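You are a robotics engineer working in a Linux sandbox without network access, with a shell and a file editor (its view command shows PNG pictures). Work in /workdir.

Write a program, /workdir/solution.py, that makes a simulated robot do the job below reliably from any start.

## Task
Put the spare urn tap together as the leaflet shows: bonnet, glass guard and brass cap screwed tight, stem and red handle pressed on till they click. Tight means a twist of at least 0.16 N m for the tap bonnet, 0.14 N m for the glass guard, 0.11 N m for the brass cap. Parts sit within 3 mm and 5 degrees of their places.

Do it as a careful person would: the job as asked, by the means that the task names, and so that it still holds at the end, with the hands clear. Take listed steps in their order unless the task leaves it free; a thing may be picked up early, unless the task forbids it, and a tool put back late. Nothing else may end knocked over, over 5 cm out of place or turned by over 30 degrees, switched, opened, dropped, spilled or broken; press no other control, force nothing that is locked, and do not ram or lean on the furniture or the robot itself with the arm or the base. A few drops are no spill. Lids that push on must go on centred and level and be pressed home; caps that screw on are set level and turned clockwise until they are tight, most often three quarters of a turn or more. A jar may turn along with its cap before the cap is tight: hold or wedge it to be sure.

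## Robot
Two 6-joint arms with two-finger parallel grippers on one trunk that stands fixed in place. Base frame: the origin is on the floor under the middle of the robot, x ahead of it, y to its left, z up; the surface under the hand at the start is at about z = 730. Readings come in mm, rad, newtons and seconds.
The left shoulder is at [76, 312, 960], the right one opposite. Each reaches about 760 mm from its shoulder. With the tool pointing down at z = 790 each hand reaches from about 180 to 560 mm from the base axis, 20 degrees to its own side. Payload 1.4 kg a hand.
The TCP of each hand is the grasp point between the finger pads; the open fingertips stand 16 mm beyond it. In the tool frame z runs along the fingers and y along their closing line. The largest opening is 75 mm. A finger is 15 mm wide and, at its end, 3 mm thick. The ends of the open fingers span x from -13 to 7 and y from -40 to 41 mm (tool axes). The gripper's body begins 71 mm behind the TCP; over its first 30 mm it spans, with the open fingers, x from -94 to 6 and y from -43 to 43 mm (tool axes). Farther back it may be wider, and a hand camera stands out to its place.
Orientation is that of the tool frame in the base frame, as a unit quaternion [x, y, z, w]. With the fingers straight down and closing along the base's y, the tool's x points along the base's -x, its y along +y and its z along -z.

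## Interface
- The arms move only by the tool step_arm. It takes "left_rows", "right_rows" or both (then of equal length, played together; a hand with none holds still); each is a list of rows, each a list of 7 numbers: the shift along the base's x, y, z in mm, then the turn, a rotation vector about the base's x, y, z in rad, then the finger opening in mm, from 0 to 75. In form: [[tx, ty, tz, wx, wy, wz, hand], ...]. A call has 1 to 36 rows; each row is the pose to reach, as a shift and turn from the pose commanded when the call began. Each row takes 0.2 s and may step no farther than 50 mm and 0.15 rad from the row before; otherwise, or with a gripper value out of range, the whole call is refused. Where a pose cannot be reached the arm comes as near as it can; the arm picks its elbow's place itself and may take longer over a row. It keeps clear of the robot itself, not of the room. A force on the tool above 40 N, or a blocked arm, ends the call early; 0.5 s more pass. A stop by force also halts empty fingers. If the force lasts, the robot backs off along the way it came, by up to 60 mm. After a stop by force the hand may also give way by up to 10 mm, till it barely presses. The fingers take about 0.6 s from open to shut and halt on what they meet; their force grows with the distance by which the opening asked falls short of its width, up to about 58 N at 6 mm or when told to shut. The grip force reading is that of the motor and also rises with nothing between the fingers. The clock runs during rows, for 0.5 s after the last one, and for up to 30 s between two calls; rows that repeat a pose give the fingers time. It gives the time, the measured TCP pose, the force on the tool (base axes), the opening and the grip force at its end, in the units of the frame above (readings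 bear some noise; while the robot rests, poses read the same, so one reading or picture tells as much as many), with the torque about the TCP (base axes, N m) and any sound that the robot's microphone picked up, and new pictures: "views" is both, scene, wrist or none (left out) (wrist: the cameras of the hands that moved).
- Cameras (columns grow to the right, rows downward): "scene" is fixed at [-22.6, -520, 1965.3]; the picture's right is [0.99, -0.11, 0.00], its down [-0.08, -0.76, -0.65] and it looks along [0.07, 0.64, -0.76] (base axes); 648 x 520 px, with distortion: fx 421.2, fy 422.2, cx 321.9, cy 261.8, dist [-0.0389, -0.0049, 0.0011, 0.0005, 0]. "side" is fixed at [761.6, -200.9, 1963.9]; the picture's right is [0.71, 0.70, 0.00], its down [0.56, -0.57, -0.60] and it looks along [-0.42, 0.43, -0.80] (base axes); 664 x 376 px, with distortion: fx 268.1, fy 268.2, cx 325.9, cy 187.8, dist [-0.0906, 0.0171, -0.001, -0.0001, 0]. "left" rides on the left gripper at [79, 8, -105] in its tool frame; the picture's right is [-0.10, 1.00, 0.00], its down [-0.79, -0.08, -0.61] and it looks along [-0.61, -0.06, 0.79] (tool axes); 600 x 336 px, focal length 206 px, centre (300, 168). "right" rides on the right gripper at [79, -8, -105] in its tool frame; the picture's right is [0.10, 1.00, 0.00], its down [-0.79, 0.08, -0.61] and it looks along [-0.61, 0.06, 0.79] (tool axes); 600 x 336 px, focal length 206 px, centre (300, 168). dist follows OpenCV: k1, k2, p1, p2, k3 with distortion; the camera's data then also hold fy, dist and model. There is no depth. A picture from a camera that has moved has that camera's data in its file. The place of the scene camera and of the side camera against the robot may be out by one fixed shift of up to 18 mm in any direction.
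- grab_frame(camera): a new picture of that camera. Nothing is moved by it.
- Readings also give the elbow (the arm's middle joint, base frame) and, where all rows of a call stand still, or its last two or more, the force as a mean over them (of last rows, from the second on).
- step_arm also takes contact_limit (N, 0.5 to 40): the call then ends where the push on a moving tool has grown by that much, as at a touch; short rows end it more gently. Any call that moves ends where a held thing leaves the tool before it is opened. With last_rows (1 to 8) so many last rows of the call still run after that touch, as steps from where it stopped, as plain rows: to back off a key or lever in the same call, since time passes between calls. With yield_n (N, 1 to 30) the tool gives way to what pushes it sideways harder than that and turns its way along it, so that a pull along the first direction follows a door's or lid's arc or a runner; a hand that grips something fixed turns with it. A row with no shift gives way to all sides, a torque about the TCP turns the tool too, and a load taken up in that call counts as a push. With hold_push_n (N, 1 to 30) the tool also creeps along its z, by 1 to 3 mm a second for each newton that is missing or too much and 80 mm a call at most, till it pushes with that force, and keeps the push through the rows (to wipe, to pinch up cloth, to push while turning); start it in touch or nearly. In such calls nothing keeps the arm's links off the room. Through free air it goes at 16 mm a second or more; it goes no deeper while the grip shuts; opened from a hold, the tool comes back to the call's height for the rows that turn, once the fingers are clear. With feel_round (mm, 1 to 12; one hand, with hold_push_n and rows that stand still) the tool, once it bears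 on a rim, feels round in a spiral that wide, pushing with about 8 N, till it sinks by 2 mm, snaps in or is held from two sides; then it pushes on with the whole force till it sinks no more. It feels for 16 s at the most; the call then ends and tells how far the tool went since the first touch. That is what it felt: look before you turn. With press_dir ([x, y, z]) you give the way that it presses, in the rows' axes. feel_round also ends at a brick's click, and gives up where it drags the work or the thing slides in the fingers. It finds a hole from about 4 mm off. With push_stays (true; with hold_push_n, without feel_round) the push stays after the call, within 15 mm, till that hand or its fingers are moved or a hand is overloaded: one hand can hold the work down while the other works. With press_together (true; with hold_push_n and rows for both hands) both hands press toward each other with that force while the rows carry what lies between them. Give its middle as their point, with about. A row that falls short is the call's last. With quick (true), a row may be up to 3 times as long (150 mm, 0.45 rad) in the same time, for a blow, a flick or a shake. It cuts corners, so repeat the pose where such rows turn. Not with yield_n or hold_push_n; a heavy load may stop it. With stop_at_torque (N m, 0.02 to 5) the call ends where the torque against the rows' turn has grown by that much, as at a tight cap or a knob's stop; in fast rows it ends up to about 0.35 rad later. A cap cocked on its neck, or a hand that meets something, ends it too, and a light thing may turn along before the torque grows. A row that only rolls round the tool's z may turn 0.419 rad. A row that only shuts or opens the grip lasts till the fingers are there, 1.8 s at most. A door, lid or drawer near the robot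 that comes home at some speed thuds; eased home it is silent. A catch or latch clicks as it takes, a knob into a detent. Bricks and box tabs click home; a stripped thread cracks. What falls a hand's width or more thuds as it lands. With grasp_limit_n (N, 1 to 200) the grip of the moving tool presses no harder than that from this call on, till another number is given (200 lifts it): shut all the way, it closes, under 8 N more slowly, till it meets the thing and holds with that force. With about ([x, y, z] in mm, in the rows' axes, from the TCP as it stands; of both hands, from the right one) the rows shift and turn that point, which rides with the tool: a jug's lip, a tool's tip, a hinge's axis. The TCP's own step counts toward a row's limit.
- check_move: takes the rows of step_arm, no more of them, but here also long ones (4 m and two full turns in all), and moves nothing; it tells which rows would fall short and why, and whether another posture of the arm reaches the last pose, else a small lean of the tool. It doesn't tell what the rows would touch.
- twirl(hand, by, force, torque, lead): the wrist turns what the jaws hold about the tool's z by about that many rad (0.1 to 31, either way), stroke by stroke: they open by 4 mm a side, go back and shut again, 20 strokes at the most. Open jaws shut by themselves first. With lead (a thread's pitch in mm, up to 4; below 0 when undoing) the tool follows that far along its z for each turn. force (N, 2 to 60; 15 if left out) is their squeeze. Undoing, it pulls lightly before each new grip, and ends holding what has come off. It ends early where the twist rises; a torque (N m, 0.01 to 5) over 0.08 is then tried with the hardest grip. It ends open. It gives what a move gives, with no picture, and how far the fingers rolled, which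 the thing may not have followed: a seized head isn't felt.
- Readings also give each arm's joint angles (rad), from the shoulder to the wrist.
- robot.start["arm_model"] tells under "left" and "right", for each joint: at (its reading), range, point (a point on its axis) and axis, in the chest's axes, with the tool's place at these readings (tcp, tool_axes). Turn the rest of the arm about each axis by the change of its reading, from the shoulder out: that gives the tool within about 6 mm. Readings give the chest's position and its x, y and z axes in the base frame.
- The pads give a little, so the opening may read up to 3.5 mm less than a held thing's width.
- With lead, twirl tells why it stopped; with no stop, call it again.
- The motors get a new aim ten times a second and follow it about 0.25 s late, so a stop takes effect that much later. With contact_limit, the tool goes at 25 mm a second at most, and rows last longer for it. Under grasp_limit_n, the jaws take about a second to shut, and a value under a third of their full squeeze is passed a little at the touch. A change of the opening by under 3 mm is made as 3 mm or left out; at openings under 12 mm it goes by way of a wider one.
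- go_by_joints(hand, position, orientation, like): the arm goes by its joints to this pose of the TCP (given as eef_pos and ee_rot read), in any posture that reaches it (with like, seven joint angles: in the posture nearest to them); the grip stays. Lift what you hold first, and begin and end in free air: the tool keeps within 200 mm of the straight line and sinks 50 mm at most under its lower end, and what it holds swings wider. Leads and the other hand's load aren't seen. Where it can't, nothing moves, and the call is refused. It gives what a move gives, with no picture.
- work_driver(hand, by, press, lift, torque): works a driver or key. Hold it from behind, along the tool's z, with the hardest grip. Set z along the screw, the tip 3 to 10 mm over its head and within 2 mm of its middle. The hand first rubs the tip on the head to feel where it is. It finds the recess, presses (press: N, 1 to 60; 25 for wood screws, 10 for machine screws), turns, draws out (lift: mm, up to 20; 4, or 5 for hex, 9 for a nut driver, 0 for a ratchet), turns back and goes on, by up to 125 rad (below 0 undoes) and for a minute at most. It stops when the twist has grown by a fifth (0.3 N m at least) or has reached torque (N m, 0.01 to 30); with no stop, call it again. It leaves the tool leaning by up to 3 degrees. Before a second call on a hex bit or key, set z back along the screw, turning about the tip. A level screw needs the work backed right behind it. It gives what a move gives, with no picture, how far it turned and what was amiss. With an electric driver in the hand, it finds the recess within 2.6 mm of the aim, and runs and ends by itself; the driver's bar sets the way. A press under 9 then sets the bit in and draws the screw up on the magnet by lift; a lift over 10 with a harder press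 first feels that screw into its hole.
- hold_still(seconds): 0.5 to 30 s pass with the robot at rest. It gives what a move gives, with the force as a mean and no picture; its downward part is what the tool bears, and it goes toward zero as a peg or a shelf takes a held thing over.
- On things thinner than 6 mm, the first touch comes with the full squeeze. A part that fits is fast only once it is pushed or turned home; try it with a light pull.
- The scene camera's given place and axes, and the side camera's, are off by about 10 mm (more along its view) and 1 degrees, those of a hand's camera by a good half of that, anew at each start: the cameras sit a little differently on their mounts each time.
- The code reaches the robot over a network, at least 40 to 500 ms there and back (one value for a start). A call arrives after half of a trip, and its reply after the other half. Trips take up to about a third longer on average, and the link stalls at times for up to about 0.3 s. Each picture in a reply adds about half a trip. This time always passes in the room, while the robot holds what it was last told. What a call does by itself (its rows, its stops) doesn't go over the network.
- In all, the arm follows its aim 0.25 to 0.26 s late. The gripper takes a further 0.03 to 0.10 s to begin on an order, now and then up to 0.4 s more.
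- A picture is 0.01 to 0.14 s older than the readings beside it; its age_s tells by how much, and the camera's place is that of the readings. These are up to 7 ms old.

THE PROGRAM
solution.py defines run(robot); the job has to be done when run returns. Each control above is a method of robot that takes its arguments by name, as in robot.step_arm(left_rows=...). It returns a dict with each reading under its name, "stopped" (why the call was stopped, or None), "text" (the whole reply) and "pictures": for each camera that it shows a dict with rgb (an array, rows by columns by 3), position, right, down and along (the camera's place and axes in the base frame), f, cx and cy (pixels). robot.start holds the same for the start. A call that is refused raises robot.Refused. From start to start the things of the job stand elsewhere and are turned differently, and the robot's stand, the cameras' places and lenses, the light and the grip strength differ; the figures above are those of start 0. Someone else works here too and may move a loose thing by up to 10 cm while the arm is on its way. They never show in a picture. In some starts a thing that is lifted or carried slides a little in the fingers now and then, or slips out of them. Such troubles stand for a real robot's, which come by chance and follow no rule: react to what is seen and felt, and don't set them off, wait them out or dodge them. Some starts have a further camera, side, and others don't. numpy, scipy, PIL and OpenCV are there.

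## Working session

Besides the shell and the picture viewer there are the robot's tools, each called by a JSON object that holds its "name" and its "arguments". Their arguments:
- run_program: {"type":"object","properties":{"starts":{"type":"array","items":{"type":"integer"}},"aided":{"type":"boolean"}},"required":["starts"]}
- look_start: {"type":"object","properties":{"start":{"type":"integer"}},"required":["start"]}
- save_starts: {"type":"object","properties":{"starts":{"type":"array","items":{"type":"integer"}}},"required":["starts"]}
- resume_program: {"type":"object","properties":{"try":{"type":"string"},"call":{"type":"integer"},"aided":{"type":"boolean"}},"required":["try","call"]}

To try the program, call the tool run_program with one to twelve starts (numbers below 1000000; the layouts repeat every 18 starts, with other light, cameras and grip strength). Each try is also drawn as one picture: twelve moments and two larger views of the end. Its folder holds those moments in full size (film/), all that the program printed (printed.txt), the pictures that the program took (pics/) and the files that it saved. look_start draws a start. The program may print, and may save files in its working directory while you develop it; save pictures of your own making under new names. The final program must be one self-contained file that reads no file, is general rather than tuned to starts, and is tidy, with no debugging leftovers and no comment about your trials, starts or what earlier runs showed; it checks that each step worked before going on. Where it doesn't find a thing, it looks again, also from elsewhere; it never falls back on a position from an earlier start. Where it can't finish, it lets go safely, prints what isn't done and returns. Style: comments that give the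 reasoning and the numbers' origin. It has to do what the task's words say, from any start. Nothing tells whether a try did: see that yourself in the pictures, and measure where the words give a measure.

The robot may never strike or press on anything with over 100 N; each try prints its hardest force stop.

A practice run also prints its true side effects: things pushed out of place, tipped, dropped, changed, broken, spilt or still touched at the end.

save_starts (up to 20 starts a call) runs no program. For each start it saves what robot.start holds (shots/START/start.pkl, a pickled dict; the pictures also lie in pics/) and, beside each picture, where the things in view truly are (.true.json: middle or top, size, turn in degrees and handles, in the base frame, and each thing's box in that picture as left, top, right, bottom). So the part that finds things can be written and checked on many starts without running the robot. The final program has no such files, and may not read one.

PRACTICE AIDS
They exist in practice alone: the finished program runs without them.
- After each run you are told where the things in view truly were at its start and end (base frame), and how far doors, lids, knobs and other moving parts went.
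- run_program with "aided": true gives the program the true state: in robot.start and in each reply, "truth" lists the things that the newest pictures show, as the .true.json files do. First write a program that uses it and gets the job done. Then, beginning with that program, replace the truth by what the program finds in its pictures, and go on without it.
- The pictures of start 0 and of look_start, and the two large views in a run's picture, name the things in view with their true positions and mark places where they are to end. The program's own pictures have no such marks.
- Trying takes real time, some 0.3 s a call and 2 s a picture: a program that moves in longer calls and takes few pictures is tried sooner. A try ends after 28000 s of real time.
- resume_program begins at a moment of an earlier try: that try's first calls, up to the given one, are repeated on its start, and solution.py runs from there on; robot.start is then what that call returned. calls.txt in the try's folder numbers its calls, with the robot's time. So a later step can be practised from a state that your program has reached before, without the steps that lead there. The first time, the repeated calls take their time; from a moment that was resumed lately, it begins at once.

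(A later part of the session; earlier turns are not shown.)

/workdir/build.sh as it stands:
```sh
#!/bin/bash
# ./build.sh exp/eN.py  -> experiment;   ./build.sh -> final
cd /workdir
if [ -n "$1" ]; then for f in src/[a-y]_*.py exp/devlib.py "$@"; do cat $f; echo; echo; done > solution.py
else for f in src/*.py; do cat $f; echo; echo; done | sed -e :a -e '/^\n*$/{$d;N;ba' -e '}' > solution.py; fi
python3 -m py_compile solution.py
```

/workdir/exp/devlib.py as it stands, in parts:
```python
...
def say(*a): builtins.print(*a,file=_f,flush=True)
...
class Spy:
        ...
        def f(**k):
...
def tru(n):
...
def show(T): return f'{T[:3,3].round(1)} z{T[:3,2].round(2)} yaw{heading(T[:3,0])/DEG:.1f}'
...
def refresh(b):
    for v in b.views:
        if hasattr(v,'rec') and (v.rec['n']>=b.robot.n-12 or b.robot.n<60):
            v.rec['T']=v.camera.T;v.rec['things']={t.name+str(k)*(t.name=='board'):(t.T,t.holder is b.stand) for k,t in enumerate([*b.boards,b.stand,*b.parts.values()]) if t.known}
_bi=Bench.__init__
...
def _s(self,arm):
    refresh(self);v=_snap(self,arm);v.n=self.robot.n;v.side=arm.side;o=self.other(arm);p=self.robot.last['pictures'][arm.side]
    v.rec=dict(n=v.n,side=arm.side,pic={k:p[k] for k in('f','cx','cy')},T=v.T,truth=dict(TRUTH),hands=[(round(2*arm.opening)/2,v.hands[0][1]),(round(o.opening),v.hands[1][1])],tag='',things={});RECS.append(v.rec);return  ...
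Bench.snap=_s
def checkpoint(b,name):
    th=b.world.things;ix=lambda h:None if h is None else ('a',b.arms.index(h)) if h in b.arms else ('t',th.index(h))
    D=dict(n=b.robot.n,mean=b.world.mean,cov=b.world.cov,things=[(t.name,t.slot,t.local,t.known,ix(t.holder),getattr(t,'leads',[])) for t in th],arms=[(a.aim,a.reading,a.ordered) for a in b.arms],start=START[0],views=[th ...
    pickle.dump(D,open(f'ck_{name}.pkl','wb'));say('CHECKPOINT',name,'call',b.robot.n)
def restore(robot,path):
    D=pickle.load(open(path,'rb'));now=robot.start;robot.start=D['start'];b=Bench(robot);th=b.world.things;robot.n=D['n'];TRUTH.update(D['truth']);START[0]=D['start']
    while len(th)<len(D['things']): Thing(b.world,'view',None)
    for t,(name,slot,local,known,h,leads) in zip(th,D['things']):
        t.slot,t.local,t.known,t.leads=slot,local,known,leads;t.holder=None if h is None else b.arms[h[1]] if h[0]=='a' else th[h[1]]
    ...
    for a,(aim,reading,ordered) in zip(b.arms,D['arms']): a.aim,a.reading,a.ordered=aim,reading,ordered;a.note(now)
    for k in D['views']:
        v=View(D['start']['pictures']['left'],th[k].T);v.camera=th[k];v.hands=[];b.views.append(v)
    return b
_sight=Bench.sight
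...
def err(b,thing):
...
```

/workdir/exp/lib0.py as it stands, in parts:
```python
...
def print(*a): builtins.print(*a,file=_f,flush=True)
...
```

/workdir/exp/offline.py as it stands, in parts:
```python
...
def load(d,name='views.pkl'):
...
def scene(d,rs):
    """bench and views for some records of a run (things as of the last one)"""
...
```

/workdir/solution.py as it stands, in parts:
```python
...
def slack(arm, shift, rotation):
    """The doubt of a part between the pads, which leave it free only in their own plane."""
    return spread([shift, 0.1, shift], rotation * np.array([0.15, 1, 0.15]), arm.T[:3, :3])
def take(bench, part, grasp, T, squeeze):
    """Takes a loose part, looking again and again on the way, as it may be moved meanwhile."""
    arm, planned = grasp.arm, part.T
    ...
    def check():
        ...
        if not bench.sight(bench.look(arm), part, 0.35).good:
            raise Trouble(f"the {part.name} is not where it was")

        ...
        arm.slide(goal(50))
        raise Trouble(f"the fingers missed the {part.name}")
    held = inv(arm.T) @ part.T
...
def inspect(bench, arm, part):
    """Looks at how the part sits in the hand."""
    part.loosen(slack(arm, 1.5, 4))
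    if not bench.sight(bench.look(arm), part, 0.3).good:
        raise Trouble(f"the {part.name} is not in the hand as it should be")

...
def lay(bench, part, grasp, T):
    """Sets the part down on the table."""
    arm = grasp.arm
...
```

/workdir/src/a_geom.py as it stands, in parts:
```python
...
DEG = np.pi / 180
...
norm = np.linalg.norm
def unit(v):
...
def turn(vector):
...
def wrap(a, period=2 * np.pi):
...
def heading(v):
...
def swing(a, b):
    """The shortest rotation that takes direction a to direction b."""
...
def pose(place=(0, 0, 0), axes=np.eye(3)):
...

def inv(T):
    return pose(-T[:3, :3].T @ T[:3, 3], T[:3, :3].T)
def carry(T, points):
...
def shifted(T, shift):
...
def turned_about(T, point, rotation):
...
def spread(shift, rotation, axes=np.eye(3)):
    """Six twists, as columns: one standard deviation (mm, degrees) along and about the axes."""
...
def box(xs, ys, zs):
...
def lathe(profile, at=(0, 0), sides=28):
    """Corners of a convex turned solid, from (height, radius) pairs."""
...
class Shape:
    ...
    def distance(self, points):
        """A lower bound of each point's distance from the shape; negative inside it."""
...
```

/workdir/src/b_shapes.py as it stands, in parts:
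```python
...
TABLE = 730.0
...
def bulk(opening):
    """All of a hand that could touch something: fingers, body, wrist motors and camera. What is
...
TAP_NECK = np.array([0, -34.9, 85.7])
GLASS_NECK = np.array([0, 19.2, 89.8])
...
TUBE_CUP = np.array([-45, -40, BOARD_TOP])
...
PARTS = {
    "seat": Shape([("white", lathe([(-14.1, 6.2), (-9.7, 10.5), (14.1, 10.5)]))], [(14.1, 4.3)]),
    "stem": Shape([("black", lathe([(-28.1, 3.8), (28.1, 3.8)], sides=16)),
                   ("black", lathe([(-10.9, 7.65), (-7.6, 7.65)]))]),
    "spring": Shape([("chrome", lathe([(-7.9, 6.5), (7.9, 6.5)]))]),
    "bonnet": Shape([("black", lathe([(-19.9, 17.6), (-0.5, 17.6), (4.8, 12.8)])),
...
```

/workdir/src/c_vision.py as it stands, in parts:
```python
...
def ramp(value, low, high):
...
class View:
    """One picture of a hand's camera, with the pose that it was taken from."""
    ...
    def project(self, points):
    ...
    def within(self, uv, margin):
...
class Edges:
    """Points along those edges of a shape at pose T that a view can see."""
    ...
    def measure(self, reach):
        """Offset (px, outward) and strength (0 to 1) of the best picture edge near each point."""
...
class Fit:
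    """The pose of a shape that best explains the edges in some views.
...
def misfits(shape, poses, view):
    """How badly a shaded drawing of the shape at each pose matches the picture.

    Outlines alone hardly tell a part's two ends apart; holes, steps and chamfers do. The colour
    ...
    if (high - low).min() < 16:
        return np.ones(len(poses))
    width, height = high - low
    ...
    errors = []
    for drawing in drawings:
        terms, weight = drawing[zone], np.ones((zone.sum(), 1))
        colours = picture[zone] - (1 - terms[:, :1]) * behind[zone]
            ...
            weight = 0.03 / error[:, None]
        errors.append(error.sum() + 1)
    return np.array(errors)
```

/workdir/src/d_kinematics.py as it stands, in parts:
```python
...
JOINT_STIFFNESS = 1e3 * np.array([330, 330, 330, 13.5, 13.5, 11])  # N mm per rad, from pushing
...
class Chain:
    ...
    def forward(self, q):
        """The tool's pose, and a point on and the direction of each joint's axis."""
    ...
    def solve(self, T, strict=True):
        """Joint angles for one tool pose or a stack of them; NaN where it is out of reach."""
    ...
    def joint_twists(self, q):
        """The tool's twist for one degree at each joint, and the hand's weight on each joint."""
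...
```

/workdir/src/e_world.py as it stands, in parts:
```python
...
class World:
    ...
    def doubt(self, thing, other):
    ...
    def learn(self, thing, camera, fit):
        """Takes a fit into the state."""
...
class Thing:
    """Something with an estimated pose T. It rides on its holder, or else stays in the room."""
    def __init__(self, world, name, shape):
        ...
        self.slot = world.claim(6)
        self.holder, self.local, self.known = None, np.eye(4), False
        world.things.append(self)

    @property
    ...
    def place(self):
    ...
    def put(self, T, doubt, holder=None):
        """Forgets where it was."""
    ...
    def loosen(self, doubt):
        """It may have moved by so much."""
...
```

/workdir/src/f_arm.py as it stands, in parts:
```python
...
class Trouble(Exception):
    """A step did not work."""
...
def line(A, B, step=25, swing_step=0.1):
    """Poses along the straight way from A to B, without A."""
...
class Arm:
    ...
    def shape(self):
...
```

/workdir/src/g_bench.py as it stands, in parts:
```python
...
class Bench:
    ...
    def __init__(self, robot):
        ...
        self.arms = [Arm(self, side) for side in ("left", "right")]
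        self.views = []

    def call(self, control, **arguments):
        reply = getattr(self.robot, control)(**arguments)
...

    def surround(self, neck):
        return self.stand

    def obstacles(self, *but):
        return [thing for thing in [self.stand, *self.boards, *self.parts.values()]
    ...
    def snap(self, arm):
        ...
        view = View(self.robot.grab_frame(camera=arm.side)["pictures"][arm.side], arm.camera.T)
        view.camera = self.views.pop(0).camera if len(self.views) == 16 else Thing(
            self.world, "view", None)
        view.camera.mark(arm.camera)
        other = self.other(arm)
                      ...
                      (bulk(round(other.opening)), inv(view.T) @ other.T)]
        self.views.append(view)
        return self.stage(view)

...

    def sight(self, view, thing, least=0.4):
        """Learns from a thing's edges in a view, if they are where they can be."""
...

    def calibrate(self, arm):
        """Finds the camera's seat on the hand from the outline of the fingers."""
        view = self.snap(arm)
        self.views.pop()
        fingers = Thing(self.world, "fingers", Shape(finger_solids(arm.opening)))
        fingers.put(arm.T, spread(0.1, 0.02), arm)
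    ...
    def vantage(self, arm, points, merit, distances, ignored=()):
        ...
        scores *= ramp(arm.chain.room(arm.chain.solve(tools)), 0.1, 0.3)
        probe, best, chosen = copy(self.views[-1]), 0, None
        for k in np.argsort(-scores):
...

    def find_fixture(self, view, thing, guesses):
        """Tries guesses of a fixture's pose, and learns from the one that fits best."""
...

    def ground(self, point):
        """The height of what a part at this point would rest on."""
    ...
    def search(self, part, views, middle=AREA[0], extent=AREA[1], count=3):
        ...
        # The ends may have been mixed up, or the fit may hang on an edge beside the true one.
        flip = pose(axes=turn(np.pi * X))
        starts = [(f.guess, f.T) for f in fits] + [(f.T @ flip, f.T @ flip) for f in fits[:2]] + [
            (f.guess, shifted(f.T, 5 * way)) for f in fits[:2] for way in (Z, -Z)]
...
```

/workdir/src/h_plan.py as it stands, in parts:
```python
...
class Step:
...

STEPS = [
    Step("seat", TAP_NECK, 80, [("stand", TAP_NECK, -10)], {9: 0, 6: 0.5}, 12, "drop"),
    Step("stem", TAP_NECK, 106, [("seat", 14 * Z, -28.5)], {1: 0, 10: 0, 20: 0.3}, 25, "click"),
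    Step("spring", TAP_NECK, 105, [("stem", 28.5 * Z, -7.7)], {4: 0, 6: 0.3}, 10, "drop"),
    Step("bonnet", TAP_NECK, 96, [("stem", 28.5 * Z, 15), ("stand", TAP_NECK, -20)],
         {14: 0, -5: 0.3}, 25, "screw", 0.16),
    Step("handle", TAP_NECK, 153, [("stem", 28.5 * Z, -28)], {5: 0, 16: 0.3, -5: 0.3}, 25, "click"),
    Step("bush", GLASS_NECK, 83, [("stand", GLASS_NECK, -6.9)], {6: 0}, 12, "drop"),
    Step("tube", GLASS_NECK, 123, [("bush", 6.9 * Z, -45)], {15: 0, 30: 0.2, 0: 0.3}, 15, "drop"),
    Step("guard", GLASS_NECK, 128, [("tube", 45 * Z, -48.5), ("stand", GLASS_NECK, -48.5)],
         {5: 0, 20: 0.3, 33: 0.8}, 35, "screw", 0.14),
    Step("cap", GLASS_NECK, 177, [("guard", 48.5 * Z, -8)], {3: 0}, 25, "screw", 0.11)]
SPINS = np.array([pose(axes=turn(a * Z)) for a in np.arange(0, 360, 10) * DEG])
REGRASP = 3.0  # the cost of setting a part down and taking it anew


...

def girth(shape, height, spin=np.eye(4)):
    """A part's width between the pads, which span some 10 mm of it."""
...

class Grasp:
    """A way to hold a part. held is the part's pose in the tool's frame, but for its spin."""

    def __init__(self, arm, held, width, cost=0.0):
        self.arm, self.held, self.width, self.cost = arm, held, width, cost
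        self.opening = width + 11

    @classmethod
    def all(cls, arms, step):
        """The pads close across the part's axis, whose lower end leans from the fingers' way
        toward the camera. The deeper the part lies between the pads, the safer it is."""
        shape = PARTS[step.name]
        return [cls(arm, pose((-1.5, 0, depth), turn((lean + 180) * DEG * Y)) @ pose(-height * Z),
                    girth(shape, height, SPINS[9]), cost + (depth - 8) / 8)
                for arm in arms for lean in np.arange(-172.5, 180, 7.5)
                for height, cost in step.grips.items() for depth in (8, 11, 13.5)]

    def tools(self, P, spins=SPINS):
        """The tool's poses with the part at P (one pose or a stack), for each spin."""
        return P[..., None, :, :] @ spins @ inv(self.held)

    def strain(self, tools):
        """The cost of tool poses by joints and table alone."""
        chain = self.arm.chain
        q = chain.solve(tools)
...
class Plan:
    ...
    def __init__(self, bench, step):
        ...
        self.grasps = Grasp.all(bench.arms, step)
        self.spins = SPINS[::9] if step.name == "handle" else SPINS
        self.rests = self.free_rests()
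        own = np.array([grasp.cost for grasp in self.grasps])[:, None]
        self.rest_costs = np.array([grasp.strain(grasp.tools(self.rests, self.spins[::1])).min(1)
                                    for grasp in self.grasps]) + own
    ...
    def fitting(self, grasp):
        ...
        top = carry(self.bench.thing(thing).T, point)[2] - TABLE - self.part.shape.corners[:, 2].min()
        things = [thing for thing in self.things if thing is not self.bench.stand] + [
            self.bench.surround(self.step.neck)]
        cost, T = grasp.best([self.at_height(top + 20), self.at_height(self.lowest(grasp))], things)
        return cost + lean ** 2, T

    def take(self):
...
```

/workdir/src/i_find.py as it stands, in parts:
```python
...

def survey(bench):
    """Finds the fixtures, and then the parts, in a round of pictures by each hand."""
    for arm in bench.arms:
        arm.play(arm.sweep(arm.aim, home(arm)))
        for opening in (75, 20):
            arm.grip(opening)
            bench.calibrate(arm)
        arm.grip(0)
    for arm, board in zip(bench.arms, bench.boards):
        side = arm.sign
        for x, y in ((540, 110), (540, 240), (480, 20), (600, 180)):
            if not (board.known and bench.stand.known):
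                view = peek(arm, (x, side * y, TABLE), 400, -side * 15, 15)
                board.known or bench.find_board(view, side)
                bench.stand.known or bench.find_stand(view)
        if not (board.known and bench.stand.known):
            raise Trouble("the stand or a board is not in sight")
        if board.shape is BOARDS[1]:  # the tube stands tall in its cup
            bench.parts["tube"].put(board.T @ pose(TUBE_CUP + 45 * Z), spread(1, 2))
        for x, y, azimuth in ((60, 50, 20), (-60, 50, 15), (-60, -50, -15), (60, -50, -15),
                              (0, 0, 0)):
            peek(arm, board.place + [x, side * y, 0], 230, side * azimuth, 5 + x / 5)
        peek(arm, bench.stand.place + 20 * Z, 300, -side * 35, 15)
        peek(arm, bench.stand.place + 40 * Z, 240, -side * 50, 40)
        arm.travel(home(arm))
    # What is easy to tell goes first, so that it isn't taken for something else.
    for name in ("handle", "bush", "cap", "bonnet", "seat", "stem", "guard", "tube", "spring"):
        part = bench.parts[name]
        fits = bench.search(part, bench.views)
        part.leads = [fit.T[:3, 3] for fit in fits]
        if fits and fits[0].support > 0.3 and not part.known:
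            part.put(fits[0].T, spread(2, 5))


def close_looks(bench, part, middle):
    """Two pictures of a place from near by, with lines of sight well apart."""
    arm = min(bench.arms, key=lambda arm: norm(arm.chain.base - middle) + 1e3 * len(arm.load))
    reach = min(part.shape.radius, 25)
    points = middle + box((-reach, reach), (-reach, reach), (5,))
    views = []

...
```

```bash
cd /workdir && export OMP_NUM_THREADS=1 && python3 - <<'E'
from sub import *
# --- vision: mouth rings in the misfit
sub('src/c_vision.py','''    """How badly a shaded drawing of the shape at each pose matches the picture.
''','''    """How badly a shaded drawing of the shape at each pose matches the picture (a logarithm).
''','return np.ones(len(poses))','return np.zeros(len(poses))',
'''    for drawing in drawings:
        terms, weight''','''    for T, drawing in zip(poses, drawings):
        terms, weight''',
'''        errors.append(error.sum() + 1)
''','''        errors.append(np.log(error.sum() + 1))
        # A true hole that faces the camera shows a quarter of its rim or more as an edge.
        edges = Edges(shape, T, view)
        rim = edges.owners >= len(shape.solids)
        if rim.sum() > 5:
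            offset, strength = edges.measure(1.5)
            shown = (strength * np.exp(-0.5 * (offset / 0.8) ** 2))[rim].mean()
            errors[-1] += 6 * (T[:3, 2] @ unit(T[:3, 3] - eye)) ** 2 * (0.25 - shown)
''')
sub('src/g_bench.py','''        self.views = []

    def call''','''        self.probe = Thing(self.world, "probe", None)
        self.cameras = [Thing(self.world, "view", None) for _ in range(16)]
        self.last_view = None

    def call''','''    def surround(self, neck):
        return self.stand

''','','''        view.camera = self.views.pop(0).camera if len(self.views) == 16 else Thing(
            self.world, "view", None)
''','''        view.camera = self.cameras.pop(0)
        self.cameras.append(view.camera)
''','''        self.views.append(view)
''','''        self.last_view = view
''','''        self.views.pop()
''','','copy(self.views[-1])','copy(self.last_view)')
between('src/g_bench.py','    def sight(self','    def calibrate','''    def sight(self, view, thing, least=0.4, starts=(None,)):
        """Learns from a thing's edges in a view, if they are where they can be."""
        depth = carry(inv(self.stage(view).T), thing.place)[2]
        if not thing.known or depth < 40 or not view.within(
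                view.project(thing.place), -view.f * thing.shape.radius / depth / 2):
            return Fit(thing.shape, [], thing.T, np.eye(6), reaches=())
        fit = max((self.world.fit(thing, view, start) for start in starts),
                  key=lambda fit: fit.support)
        fit.good = fit.support >= least and fit.seen >= 0.15
        if fit.good:
            self.world.learn(thing, view.camera, fit)
        return fit

    def look(self, arm):
        """A picture, with its pose set right by the stand and the boards in it."""
        view = self.snap(arm)
        for thing in sorted([self.stand, *self.boards], key=lambda t: norm(t.place - arm.place)):
            fit = self.sight(view, thing)
            if fit.seen > 0.6 and fit.support < 0.3:  # it may have been moved
                self.find_fixture(view, thing, thing.place[:2], (130, 130))
        return self.stage(view)

''')
between('src/g_bench.py','    def find_fixture','    def ground','''    def find_fixture(self, view, thing, middle, extent):
        """Seeks the stand or a board by its plate's colour, and learns from the best fit."""
        material, corners = thing.shape.solids[0]
        size, top = np.ptp(corners, axis=0)[:2], corners[:, 2].max()
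        best, least = None, 0.45
        for spot in spots([view], material, size, TABLE + top, 1, middle, extent):
            # The stand may face any way; the boards lie with their pegs as seen from the robot.
            yaw = wrap(heading(spot[:3, 0]), np.pi)
            for more in np.arange(4 if thing is self.stand else 1) * np.pi / 2:
                self.probe.put(pose([*spot[:2, 3], TABLE], turn((yaw + more) * Z)), on_table(0, 0))
                lean = self.world.doubt(self.probe, view.camera) * np.c_[[0, 0, 1, 1, 1, 0]]
                fit = Fit(thing.shape, [view], self.probe.T, np.c_[on_table(8, 4), lean],
                          reaches=(12, 9, 7, 5, 4, 3, 2, 1.5, 1.5))
                if fit.support > least and fit.seen > 0.35:
                    best, least = fit, fit.support
        if best is not None:
            thing.put(pose([*best.T[:2, 3], TABLE], turn(heading(best.T[:3, 0]) * Z)),
                      on_table(40, 10))
            self.world.learn(thing, view.camera, best)
            self.stage(view)

''')
E
cat sub.py; sed -n '/def find_fixture/,/def ground/p' src/g_bench.py | tail -8; python3 - <<'E'
import json,glob
for s in range(18):
    T=json.load(open(glob.glob(f'/workdir/shots/{s}/pics/*scene.true.json')[0]))['things']
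    print(s,[(t['centre'][:2],t['tilt']) for t in T if 'tube' in t['name']],end='; ')
E
```

```text
def sub(p,*pairs):
    p='/workdir/'+p;s=open(p).read()
    for a,b in zip(pairs[::2],pairs[1::2]):
        assert s.count(a)==1,(p,a,s.count(a))
        s=s.replace(a,b)
    open(p,'w').write(s)
def between(p,a,b,new):
    p='/workdir/'+p;s=open(p).read();i=s.index(a);j=s.index(b,i) if b else len(s)
    open(p,'w').write(s[:i]+new+s[j:])
                    best, least = fit, fit.support
        if best is not None:
            thing.put(pose([*best.T[:2, 3], TABLE], turn(heading(best.T[:3, 0]) * Z)),
                      on_table(40, 10))
            self.world.learn(thing, view.camera, best)
            self.stage(view)

    def ground(self, point):
0 [([473.0, -240.0], 0)]; 1 [([473.0, -240.0], 0)]; 2 [([473.0, -290.0], 0)]; 3 [([523.0, -190.0], 0)]; 4 [([469.0, -341.0], 0)]; 5 [([478.0, -137.0], 0)]; 6 [([523.0, -290.0], 0)]; 7 [([473.0, -240.0], 0)]; 8 [([473.0, -240.0], 0)]; 9 [([523.0, -190.0], 0)]; 10 [([529.0, -240.0], 0)]; 11 [([476.0, -297.0], 0)]; 12 [([523.0, -190.0], 0)]; 13 [([473.0, -240.0], 0)]; 14 [([473.0, -240.0], 0)]; 15 [([473.0, -340.0], 0)]; 16 [([473.0, -240.0], 0)]; 17 [([523.0, -290.0], 0)]; 
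```

```bash
cd /workdir && export OMP_NUM_THREADS=1 && python3 - <<'E'
from sub import *
between('src/i_find.py','def survey','zzzz' and None,'''def survey(bench):
    """Finds the fixtures, and then the parts, in a round of pictures by each hand."""
    for arm in bench.arms:
        arm.play(arm.sweep(arm.aim, home(arm)))
        for opening in (75, 20):
            arm.grip(opening)
            bench.calibrate(arm)
        arm.grip(0)
    for arm, board in zip(bench.arms, bench.boards):
        for x, y in ((540, 110), (540, 240), (480, 20), (600, 180)):
            if not (board.known and bench.stand.known):
                view = peek(arm, (x, arm.sign * y, TABLE), 400, -arm.sign * 15, 15)
                if not board.known:
                    bench.find_fixture(view, board, (480, arm.sign * 220), (230, 280))
                if not bench.stand.known:
                    bench.find_fixture(view, bench.stand, *bench.AREA)
        if not (board.known and bench.stand.known):
            raise Trouble("the stand or a board is not in sight")
        arm.travel(home(arm))
    # The tube stands tall in its cup, and is hard to see from afar.
    bench.parts["tube"].put(bench.boards[1].T @ pose(TUBE_CUP + 45 * Z), spread(1, 2))
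    views = sum((tour(arm, board) for arm, board in zip(bench.arms, bench.boards)), [])
    # What is easy to tell goes first, so that it isn't taken for something else.
    for name in ("handle", "bush", "cap", "bonnet", "seat", "stem", "guard", "tube", "spring"):
        part = bench.parts[name]
        fits = bench.search(part, views)
        part.leads = [fit.T[:3, 3] for fit in fits]
        if fits and fits[0].support > 0.3 and not part.known:
            part.put(fits[0].T, spread(2, 5))


def tour(arm, board):
    """Pictures of a board, of the table around it and of the stand's near side."""
    side, stand = arm.sign, arm.bench.stand
    views = [peek(arm, board.place + [x, side * y, 0], 230, side * azimuth, 5 + x / 5)
             for x, y, azimuth in ((60, 50, 20), (-60, 50, 15), (-60, -50, -15), (60, -50, -15),
                                   (0, 0, 0))]
    views.append(peek(arm, stand.place + 20 * Z, 300, -side * 35, 15))
    views.append(peek(arm, stand.place + 40 * Z, 240, -side * 50, 40))
    arm.travel(home(arm))
    return views


def close_looks(bench, part, middle):
    """Two pictures of a place from near by, with lines of sight well apart."""
    arm = min(bench.arms, key=lambda arm: norm(arm.chain.base - middle) + 1e3 * len(arm.load))
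    reach = min(part.shape.radius, 25)
    points = middle + box((-reach, reach), (-reach, reach), (5,))
    views = []

    def merit(sights):
        steep = np.exp(-((sights[:, 2] + 0.75) / 0.3) ** 2)  # some 50 degrees down
        return steep * np.prod([ramp(1 - sights @ unit(middle - view.T[:3, 3]), -0.02, 0.35)
                                for view in views], axis=0)

    for _ in range(2):
        T = bench.vantage(arm, points, merit, (150, 180, 220, 280), [part])
        if T is not None:
            go(arm, T)
            views.append(bench.look(arm))
    return views


def plainness(part):
    """The share of a part's outline that shows as edges, at the least, where it truly is."""
    return {"glass": 0.12, "chrome": 0.28, "white": 0.32}.get(part.shape.materials[0], 0.42)


def identify(bench, part, views, middle):
    """Puts the part where near views show it, the right way round; False if they don't."""
    fits = bench.search(part, views, middle[:2], (40, 40))
    fits = [fit for fit in fits[:5] if fit.support > max(plainness(part), 0.6 * fits[0].support)]
    if not fits:
        return False
    poses = [fit.T for fit in fits]
    costs = sum(misfits(part.shape, poses, view) for view in views)
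    T = poses[np.argmin(costs - [2 * fit.support for fit in fits])]
    if part.name in ("spring", "tube") and T[2, 2] < 0:  # their two ends are alike
        T = T @ FLIP
    part.put(T, spread(2, 5))
    for view in views:
        bench.sight(view, part, plainness(part))
    return True


def locate(bench, part):
    """Makes sure of where a loose part is and which way round."""
    leads, tried = [part.place] * part.known + part.leads, []
    while leads and len(tried) < 6:
        middle = leads.pop(0)
        if any(norm(middle - place) < 20 for place in tried):
            continue
        tried.append(middle)
        views = close_looks(bench, part, middle)
        if identify(bench, part, views, middle):
            return
        part.known = False
        leads = [fit.T[:3, 3] for fit in bench.search(part, views, middle[:2], (150, 150))[:1]
                 if fit.support > 0.8 * plainness(part)] + leads
    raise Trouble(f"the {part.name} is not in sight")
''')
sub('src/g_bench.py','''        flip = pose(axes=turn(np.pi * X))
''','','(f.T @ flip, f.T @ flip)','(f.T @ FLIP, f.T @ FLIP)')
sub('src/a_geom.py','''def inv(T):''','''FLIP = pose(axes=turn(np.pi * X))


def inv(T):''')
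sub('src/e_world.py','''        self.holder, self.local, self.known = None, np.eye(4), False
''','''        self.holder, self.local, self.known = None, np.eye(4), False
        self.leads = []  # other places where it may be
''')
# ---- planner
between('src/h_plan.py','STEPS = [','REGRASP','''STEPS = [
    Step("seat", TAP_NECK, 80, [("stand", TAP_NECK, -10)], {9: 0, 6: 0.5}, 12, "drop"),
    Step("stem", TAP_NECK, 105, [("seat", 14.1 * Z, -28.1)], {1: 0, 10: 0, 20: 0.3}, 40, "click"),
    Step("spring", TAP_NECK, 105, [("stem", 28.1 * Z, -7.9)], {4: 0, 6: 0.3}, 10, "drop"),
    Step("bonnet", TAP_NECK, 96, [("stem", 28.1 * Z, 15), ("stand", TAP_NECK, -19.9)],
         {14: 0, -7: 0.3}, 25, "screw", 0.16),
    Step("handle", TAP_NECK, 153, [("stem", 28.1 * Z, -27.9)], {5: 0, 16: 0.3, -5: 0.3}, 40,
         "click"),
    Step("bush", GLASS_NECK, 83, [("stand", GLASS_NECK, -6.8)], {6: 0}, 12, "drop"),
    Step("tube", GLASS_NECK, 123, [("bush", 6.8 * Z, -45)], {15: 0, 30: 0.2, 0: 0.3}, 15, "drop"),
    Step("guard", GLASS_NECK, 128, [("tube", 45 * Z, -48.3), ("stand", GLASS_NECK, -48.3)],
         {5: 0, 20: 0.3, 33: 0.8}, 35, "screw", 0.14),
    Step("cap", GLASS_NECK, 177, [("guard", 48.3 * Z, -8)], {3: 0}, 25, "screw", 0.11)]
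SPINS = np.array([pose(axes=turn(a * Z)) for a in np.arange(0, 360, 10) * DEG])
''')
between('src/h_plan.py','def girth','    def tools','''class Grasp:
    """A way to hold a part. held is the part's pose in the tool's frame, but for its spin."""

    def __init__(self, arm, held, width, cost=0.0):
        self.arm, self.held, self.width, self.cost = arm, held, width, cost
        self.opening = width + 11

    @classmethod
    def all(cls, arms, step):
        """The pads close across the part's axis, whose lower end leans from the fingers' way
        toward the camera. The deeper the part lies between the pads, the safer it is."""
        skin, grasps = PARTS[step.name].skin, []
        for height, cost in step.grips.items():
            for spin in SPINS[:10:9] if step.name == "handle" else SPINS[:1]:
                width = np.ptp(skin[abs(skin[:, 2] - height) < 5] @ spin[1, :3])
                hand = bulk(round(width))
                for lean, depth in product(np.arange(-172.5, 180, 7.5), (8, 11, 13.5)):
                    held = pose((-1.5, 0, depth), turn((lean + 180) * DEG * Y)) @ pose(
                        -height * Z) @ spin
                    if hand.distance(carry(held, skin)).min() > -1:
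                        grasps += [cls(arm, held, width, cost + (depth - 8) / 8) for arm in arms]
        return grasps

''')
sub('src/h_plan.py','SPINS[::9] if step.name','SPINS[::18] if step.name','self.spins[::1]','self.spins',
'''        things = [thing for thing in self.things if thing is not self.bench.stand] + [
            self.bench.surround(self.step.neck)]
        cost, T = grasp.best([self.at_height(top + 20), self.at_height(self.lowest(grasp))], things)
''','''        cost, T = grasp.best([self.at_height(top + 20), self.at_height(self.lowest(grasp))],
                             self.things, self.spins)
''')
E
grep -n "def lowest" -A6 src/h_plan.py; cat exp/t_plan.py
```

```text
142:    def lowest(self, grasp):
143-        """The height of the part's middle when it is home or the fingers are on the neck."""
144-        tips = carry(inv(grasp.held), gripper(round(grasp.width)).corners)
145-        tips = tips[norm(tips[:, :2], axis=1) < 30]
146-        return max(self.step.home, self.step.neck[2] + 2 - tips[:, 2].min())
147-
148-    def fitting(self, grasp):
exec(open('/workdir/exp/offline.py').read())
import time
for s in [int(a) for a in sys.argv[1].split(',')]:
    b,vs=load(f'007_start{s}');tr=vs[-1].truth;off=offset(b,tr)
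    f=f'/tmp/parts{s}.pkl'
    if not os.path.exists(f):
        D={}
        for n in ['handle','bush','cap','bonnet','seat','stem','guard','tube','spring']:
            p=b.parts[n];t=tr[NAMES[n]];c=t['centre']+off;fits=[f_ for f_ in b.search(p,vs,c[:2],(45,45)) if abs(angle(f_.T[:3,2],Z)/DEG-t['tilt'])<20 and norm(f_.T[:3,3]-c)<6]
            D[n]=fits[0].T if fits and t['tilt']>3 else pose(c)
        pickle.dump(D,open(f,'wb'))
    for n,T in pickle.load(open(f,'rb')).items(): b.parts[n].put(T,spread(1,1))
    print('start',s,b.stand.place.round(),heading(b.stand.T[:3,0])//DEG)
    def d(g): return f'{g.arm.side[0]} a{(np.arctan2(-g.held[0,2],-g.held[2,2]))/DEG:.0f} c{g.cost:.1f}'
    for st in STEPS:
        t0=time.time();pl=Plan(b,st);p=pl.part
        try:
            g,T=pl.take();k=pl.grasps.index(g);direct=pl.final[k]<=pl.to_go[k]
            kb=np.argmin(pl.final)
            print(f'  {st.name:7s} tilt{angle(p.T[:3,2],Z)/DEG:4.0f} cost{pl.cost:5.1f} {d(g)}', 'direct' if direct else 'via', f'final{pl.final[k]:.1f} best {d(pl.grasps[kb])} {pl.final[kb]:.1f}',f'{time.time()-t0:.1f}s',flush=True)
        except Trouble as e: print('  ',e,pl.final.min())
        p.put(pl.at_height(st.home),spread(1,1),b.stand)
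```

```bash
cd /workdir && export OMP_NUM_THREADS=1 && cat > src/j_handle.py <<'E'
# ----------------------------------------------------------------------------------------------
# Taking and laying down parts
# ----------------------------------------------------------------------------------------------
def slack(arm, shift, rotation):
    """The doubt of a part between the pads, which leave it free only in their own plane."""
    return spread([shift, 0.1, shift], rotation * np.array([0.15, 1, 0.15]), arm.T[:3, :3])


def see_held(bench, view, part):
    """Fits a held part, also as it would be if it had swung between the pads."""
    tool = part.holder.T
    starts = [turned_about(part.T, tool[:3, 3] + 10 * tool[:3, 2], turn(a * DEG * tool[:3, 1]))
              for a in (0, -9, 9)]
    return bench.sight(view, part, 0.8 * plainness(part), starts)


def clasp(arm, part, grasp, squeeze):
    """Shuts the fingers on a part, which they square up; False if they meet something else."""
    arm.grip(0, squeeze)
    if abs(arm.opening + 1 - grasp.width) > 3.5:  # the pads give by about a millimetre
        arm.grip(grasp.opening)
        return False
    held = inv(arm.T) @ part.T
    held[:3, :3] = swing(held[:3, 2], held[:3, 2] * [1, 0, 1]) @ held[:3, :3]
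    held[1, 3] = 0
    part.put(arm.T @ held, slack(arm, 1.5, 4), arm)
    return True


def take(bench, part, grasp, T, squeeze):
    """Takes a loose part, looking again and again on the way, as it may be moved meanwhile."""
    arm, planned = grasp.arm, part.T

    def goal(share):
        R = swing(planned[:3, 2], part.T[:3, 2]) @ T[:3, :3]
        return backed(pose(part.place - R @ grasp.held[:3, 3], R), share)

    def check():
        part.loosen(spread(0.7, 1.5))
        if not bench.sight(bench.look(arm), part, 0.8 * plainness(part)).good:
            arm.slide(goal(1.2), step=10)
            raise Trouble(f"the {part.name} is not where it was")

    go(arm, goal(1.2), grasp.opening)
    check()
    arm.slide(goal(0.45), step=10)
    check()
    arm.glide(goal(0.1), step=5)
    check()
    if not arm.glide(goal(0), step=2.5):
        arm.relax()  # pressing would drag the board along
    if not clasp(arm, part, grasp, squeeze):
        arm.slide(goal(1.2), step=10)
        raise Trouble(f"the fingers missed the {part.name}")
    rise = 35 + 25 * (part.name == "tube")  # out of its cup
    arm.slide(shifted(arm.T, rise * Z), step=8)
    inspect(bench, arm, part)


def inspect(bench, arm, part):
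    """Looks at how the part sits in the hand."""
    part.loosen(slack(arm, 1.5, 4))
    if not see_held(bench, bench.look(arm), part).good:
        raise Trouble(f"the {part.name} is not in the hand as it should be")


def let_go(arm, part, opening, holder=None):
    """Opens the hand and draws it back."""
    part.put(part.T, spread(1, 2), holder)
    arm.grip(opening)
    arm.slide(backed(arm.T, 1.2), step=10)


def lay(bench, part, grasp, T):
    """Sets the part down on the table."""
    arm = grasp.arm
    go(arm, shifted(T, 20 * Z))
    inspect(bench, arm, part)
    above = carry(part.T, part.shape.corners)[:, 2].min() - TABLE
    if not arm.glide(shifted(arm.T, -(above + 1.5) * Z), step=4):
        arm.relax()
    let_go(arm, part, grasp.opening)
E
cat > src/k_fit.py <<'E'
# ----------------------------------------------------------------------------------------------
# Fitting a part
# ----------------------------------------------------------------------------------------------
class Fitting:
    """Brings a part that is in the hand down onto its neck, with both hands' cameras watching."""

    def __init__(self, plan, grasp, T):
        self.plan, self.bench, self.step, self.part = plan, plan.bench, plan.step, plan.part
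        self.grasp, self.arm, self.axes = grasp, grasp.arm, T[:3, :3]
        self.observer = None

    @property
    def height(self):
        return self.part.place[2] - self.bench.stand.place[2]

    def gate(self, number):
        """A gate's place, and the height of the part's middle as it gets there."""
        name, point, meets = self.step.gates[number]
        place = carry(self.bench.thing(name).T, point)
        return place, place[2] - self.bench.stand.place[2] - meets

    def tool(self, height, over):
        """The tool's pose with the part upright at this height, over that point."""
        held = self.part.local
        R = swing(self.axes @ held[:3, 2], self.bench.stand.T[:3, 2]) @ self.axes
        return pose([*over[:2], self.bench.stand.place[2] + height] - R @ held[:3, 3], R)

    def post_observer(self, place):
        """The hand's own camera can't tell distance well; the other one looks from the side."""
        bench, other = self.bench, self.bench.other(self.arm)
        own = unit((place - self.arm.camera.place) * [1, 1, 0])
        points = place + lathe([(-3, 8), (10, 8), (20, 8)], sides=4)

        def merit(sights):
            return abs(np.cross(own, sights)[:, 2]) * np.exp(-((sights[:, 2] + 0.45) / 0.5) ** 2)

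        other.grip(0)
        T = bench.vantage(other, points, merit, (150, 180, 220, 280),
                          [bench.thing(gate[0]) for gate in self.step.gates])
        if T is not None:
            other.travel(T)
            self.observer = other

    def watch(self, shift=0.5):
        bench, part = self.bench, self.part
        part.loosen(slack(self.arm, shift, 2 * shift))
        for arm in filter(None, (self.observer, self.arm)):
            view = bench.look(arm)
            for name, _, _ in self.step.gates:
                if name in PARTS:
                    bench.sight(view, bench.parts[name], plainness(bench.parts[name]))
            see_held(bench, view, part)

    def approach(self):
        place, _ = self.gate(0)
        top = place[2] - self.bench.stand.place[2] - self.part.shape.corners[:, 2].min()
        go(self.arm, self.tool(top + 20, place))
        inspect(self.bench, self.arm, self.part)
        self.arm.slide(self.tool(top + 10, place))
        self.post_observer(place)
        self.watch(2)

    def enter(self, number, until):
        """Passes a gate, and goes on down to a height."""
        arm = self.arm
        place, meets = self.gate(number)
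        arm.glide(self.tool(meets + 3, place))
        self.watch()
        place, meets = self.gate(number)
        arm.glide(self.tool(meets + 1, place))
        arm.settle(self.tool(self.height, place), 0.4)
        return arm.glide(self.tool(until, place), step=2)

    def pressing(self, aim, force):
        """The order that makes the tool, where it rests for this aim, press the part down."""
        arm = self.arm
        q = arm.chain.solve(aim, strict=False)
        twists = arm.chain.joint_twists(q)[0] / DEG
        offset = aim[:3, :3] @ self.part.local[:3, 3]
        wrench = np.r_[-force * Z, np.cross(offset, -force * Z)]
        return arm.chain.forward(q + twists.T @ wrench / JOINT_STIFFNESS)[0]
E
python3 - <<'E'
from sub import *
sub('exp/devlib.py','''    for v in b.views:
        if hasattr(v,'rec') and (v.rec['n']>=b.robot.n-12 or b.robot.n<60):
            v.rec['T']=v.camera.T;v.rec['things']=''','''    for c in b.cameras:
        if hasattr(c,'rec') and (c.rec['n']>=b.robot.n-12 or b.robot.n<60):
            c.rec['T']=c.T;c.rec['things']=''',"RECS.append(v.rec);return v","RECS.append(v.rec);v.camera.rec=v.rec;return v",
"views=[th.index(v.camera) for v in b.views]","views=[th.index(c) for c in b.cameras]",
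'''    for k in D['views']:
        v=View(D['start']['pictures']['left'],th[k].T);v.camera=th[k];v.hands=[];b.views.append(v)
''','''    b.cameras=[th[k] for k in D['views']];b.last_view=View(D['start']['pictures']['left'],np.eye(4))
''',"    while len(th)<len(D['things']): Thing(b.world,'view',None)\n","")
E
cat > exp/e6.py <<'E'
def fetch(b,st):
    part=b.parts[st.name]
    for attempt in range(6):
        try:
            locate(b,part);say('located',show(part.T),err(b,part))
            pl=Plan(b,st);g,T=pl.take();say('plan',g.arm.side,'alpha',np.arctan2(-g.held[0,2],-g.held[2,2])/DEG,g.held[:3,3],'cost',pl.cost,'w',g.width)
            take(b,part,g,T,st.squeeze)
        except Trouble as e:
            say('TROUBLE',e)
            if part.holder is None: continue
        g=Grasp(g.arm,part.local,g.width);c,T=pl.fitting(g);c2,T2=pl.leave(g);say('fit cost',c,'leave',c2)
        if c<c2+1: return pl,g,T
        lay(b,part,g,T2)
    raise Trouble('no')
def put_in(b,st):
    say('=====',st.name);pl,g,T=fetch(b,st);f=Fitting(pl,g,T);f.approach()
    for k in range(len(st.gates)):
        until=f.gate(k+1)[1]+4 if k+1<len(st.gates) else pl.lowest(g)-2*(st.finish!='drop')
        ok=f.enter(k,until);say('entered',ok,round(f.height,1),'gate',round(f.gate(k)[1],1),'until',round(until,1),tru(st.name))
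    f.watch();return f
def done(f,home=None):
    b=f.bench;let_go(f.arm,f.part,f.grasp.opening,b.stand)
    f.part.put(f.plan.at_height(home or f.step.home),spread([.3,.3,2],1),b.stand)
    for a in b.arms: b.sight(b.look(a),f.part)
    say('DONE',f.step.name,tru(f.step.name),'stand',tru('stand'));checkpoint(b,f.step.name)
def click(f):
    a=f.arm;a.relax();base=a.aim
    for F in (4,8,12,16,20,25,30,35):
        r=a.play(line(a.aim,f.pressing(base,F),4,.03));say('push',F,round(f.height,1))
        if 'click' in r['text'] or r['stopped']: break
    f.watch();a.play(line(a.aim,a.reading,4,.03));a.relax()
E
cat > exp/e8.py <<'E'
def main(robot):
    b=Bench(robot);survey(b);say([(n,err(b,p) if p.known else None) for n,p in b.parts.items()])
    checkpoint(b,'survey')
    done(put_in(b,STEPS[0]))
    f=put_in(b,STEPS[1]);click(f);done(f)
    done(put_in(b,STEPS[2]))
E
./build.sh exp/e6.py exp/e8.py
```

```text
(no output)
```

{"name": "run_program", "arguments": {"starts": [0,3,8,10], "aided": true}}

```text
start 0: the program ran to its end; ended at 415 s after 235 calls; force stops 0; side effects: none; picture: runs/011_start0/film.png
truly, at the start (base frame, mm): tap service stand middle [517.0, 15.0, 776.0], turned 4.0 degrees; silicone seat middle [557.0, 214.0, 752.0], turned 139.0 degrees; tap spring middle [608.0, 313.0, 746.0], turned 50.0 degrees; rubber bush middle [430.0, -136.0, 745.0], turned 41.0 degrees; sight glass tube middle [473.0, -240.0, 783.0], turned -90.0 degrees; tap stem middle [427.0, 319.0, 745.0], turned 25.0 degrees; tap bonnet middle [407.0, 168.0, 754.0], turned 125.0 degrees; red tap handle middle [570.0, 156.0, 741.0], turned -134.0 degrees; glass guard middle [557.0, -122.0, 750.0], turned -45.0 degrees; brass cap middle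 [516.0, -221.0, 746.0], turned 33.0 degrees
truly, at the end (base frame, mm): tap service stand middle [517.0, 15.0, 776.0], turned 4.0 degrees; silicone seat middle [520.0, -23.0, 810.0], turned 126.0 degrees; tap spring middle [592.0, -138.0, 746.0], turned -57.0 degrees; rubber bush middle [430.0, -136.0, 745.0], turned 41.0 degrees; sight glass tube middle [473.0, -240.0, 783.0], turned -90.0 degrees; tap stem middle [520.0, -23.0, 836.0], turned 121.0 degrees; tap bonnet middle [409.0, 168.0, 754.0], turned 121.0 degrees; red tap handle middle [575.0, 156.0, 741.0], turned -137.0 degrees; glass guard middle [559.0, -125.0, 750.0], turned -44.0 degrees; brass cap middle [516.0, -221.0, 746.0], turned 33.0 degrees; second tap parts board middle [518.0, -200.0, 744.0], turned -90.0 degrees; first tap parts board middle [526.0, 251.0, 740.0], turned -89.0 degrees

start 3: the program ran to its end; ended at 235 s after 132 calls; force stops 0; side effects: none; picture: runs/011_start3/film.png
truly, at the start (base frame, mm): tap service stand middle [511.0, 105.0, 776.0], turned 24.0 degrees; silicone seat middle [559.0, 245.0, 752.0], turned -73.0 degrees; rubber bush middle [523.0, -130.0, 745.0], turned -70.0 degrees; sight glass tube middle [523.0, -190.0, 783.0], turned -90.0 degrees; tap stem middle [532.0, 347.0, 745.0], turned -157.0 degrees; tap bonnet middle [661.0, 279.0, 758.0], turned 31.0 degrees; red tap handle middle [481.0, 352.0, 745.0], turned 123.0 degrees; glass guard middle [666.0, -88.0, 750.0], turned 154.0 degrees; brass cap middle [616.0, -196.0, 746.0], turned -145.0 degrees; first tap parts board middle [568.0, 300.0, 740.0], turned -90.0 degrees
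truly, at the end (base frame, mm): tap service stand middle [511.0, 105.0, 776.0], turned 24.0 degrees; silicone seat middle [526.0, 70.0, 810.0], turned -89.0 degrees; tap spring middle [581.0, 342.0, 746.0], turned 141.0 degrees; rubber bush middle [523.0, -130.0, 745.0], turned -70.0 degrees; sight glass tube middle [523.0, -190.0, 783.0], turned -90.0 degrees; tap stem middle [532.0, 347.0, 745.0], turned -157.0 degrees; tap bonnet middle [661.0, 279.0, 758.0], turned 31.0 degrees; red tap handle middle [481.0, 352.0, 745.0], turned 123.0 degrees; glass guard middle [666.0, -88.0, 750.0], turned 154.0 degrees; brass cap middle [616.0, -196.0, 746.0], turned -145.0 degrees; first tap parts board middle [568.0, 300.0, 740.0], turned -90.0 degrees; second tap parts board middle [568.0, -150.0, 744.0], turned -90.0 degrees; tap leaflet middle [852.0, 378.0, 863.0], turned -81.0 degrees
'=====',st.name);pl,g,T=fetch(b,st);f=Fitting(pl,g,T);f.approach()
                                ~~~~~^^^^^^
  File "solution.py", line 1834, in fetch
    raise Trouble('no')
<run_path>.Trouble: no

start 8: the program ran to its end; ended at 420 s after 243 calls; force stops 0; side effects: none; picture: runs/011_start8/film.png
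truly, at the start (base frame, mm): tap service stand middle [516.0, 39.0, 776.0], turned -2.0 degrees; silicone seat middle [491.0, 360.0, 741.0], turned -179.0 degrees; tap spring middle [427.0, 298.0, 746.0], turned 77.0 degrees; rubber bush middle [473.0, -137.0, 745.0], turned 77.0 degrees; sight glass tube middle [473.0, -240.0, 783.0], turned -90.0 degrees; tap stem middle [411.0, 328.0, 737.0], turned -45.0 degrees; tap bonnet middle [577.0, 327.0, 758.0], turned 84.0 degrees; red tap handle middle [481.0, 256.0, 745.0], turned 38.0 degrees; glass guard middle [607.0, -267.0, 751.0], turned -42.0 degrees; brass cap middle [561.0, -191.0, 746.0], turned -78.0 degrees; second tap parts board middle [518.0, -200.0, 744.0], turned -90.0 degrees; first tap parts board middle [518.0, 250.0, 740.0], turned -90.0 degrees
truly, at the end (base frame, mm): tap service stand middle [516.0, 39.0, 776.0], turned -2.0 degrees; silicone seat middle [515.0, 1.0, 810.0], turned 105.0 degrees; tap spring middle [449.0, 308.0, 746.0], turned 70.0 degrees; rubber bush middle [473.0, -137.0, 745.0], turned 77.0 degrees; sight glass tube middle [473.0, -240.0, 783.0], turned -90.0 degrees; tap stem middle [515.0, 1.0, 836.0], turned 104.0 degrees; tap bonnet middle [582.0, 331.0, 758.0], turned 80.0 degrees; red tap handle middle [482.0, 266.0, 745.0], turned 35.0 degrees; glass guard middle [607.0, -267.0, 751.0], turned -42.0 degrees; brass cap middle [561.0, -191.0, 746.0], turned -78.0 degrees; first tap parts board middle [518.0, 258.0, 740.0], turned -93.0 degrees; second tap parts board middle [518.0, -200.0, 744.0], turned -90.0 degrees; tap leaflet middle [821.0, 359.0, 863.0], turned -93.0 degrees
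'=====',st.name);pl,g,T=fetch(b,st);f=Fitting(pl,g,T);f.approach()
                                ~~~~~^^^^^^
  File "solution.py", line 1834, in fetch
    raise Trouble('no')
<run_path>.Trouble: no

start 10: the program ran to its end; ended at 455 s after 268 calls; force stops 0; side effects: none; picture: runs/011_start10/film.png
truly, at the start (base frame, mm): tap service stand middle [537.0, 27.0, 776.0], turned 32.0 degrees; silicone seat middle [500.0, 183.0, 752.0], turned -45.0 degrees; tap spring middle [574.0, 300.0, 746.0], turned 26.0 degrees; rubber bush middle [543.0, -289.0, 741.0], turned 6.0 degrees; sight glass tube middle [529.0, -240.0, 783.0], turned -90.0 degrees; tap stem middle [672.0, 289.0, 743.0], turned -15.0 degrees; tap bonnet middle [635.0, 246.0, 758.0], turned -180.0 degrees; red tap handle middle [549.0, 187.0, 745.0], turned 30.0 degrees; glass guard middle [533.0, -172.0, 752.0], turned -27.0 degrees; brass cap middle [487.0, -271.0, 746.0], turned 154.0 degrees; first tap parts board middle [568.0, 250.0, 740.0], turned -90.0 degrees
truly, at the end (base frame, mm): tap service stand middle [418.0, -125.0, 776.0], turned -45.0 degrees; silicone seat middle [391.0, -152.0, 810.0], turned -162.0 degrees; rubber bush middle [545.0, -375.0, 740.0], turned 9.0 degrees; sight glass tube middle [519.0, -331.0, 783.0], turned -81.0 degrees; tap stem middle [403.0, -161.0, 753.0], turned -179.0 degrees; tap bonnet middle [630.0, 237.0, 758.0], turned 165.0 degrees; red tap handle middle [551.0, 188.0, 745.0], turned 29.0 degrees; glass guard middle [510.0, -307.0, 752.0], turned 152.0 degrees; brass cap middle [483.0, -359.0, 746.0], turned 161.0 degrees; first tap parts board middle [571.0, 250.0, 740.0], turned -90.0 degrees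; second tap parts board middle [557.0, -285.0, 744.0], turned -81.0 degrees; tap leaflet middle [816.0, 373.0, 863.0], turned -91.0 degrees
'=====',st.name);pl,g,T=fetch(b,st);f=Fitting(pl,g,T);f.approach()
                                ~~~~~^^^^^^
  File "solution.py", line 1834, in fetch
    raise Trouble('no')
<run_path>.Trouble: no
```

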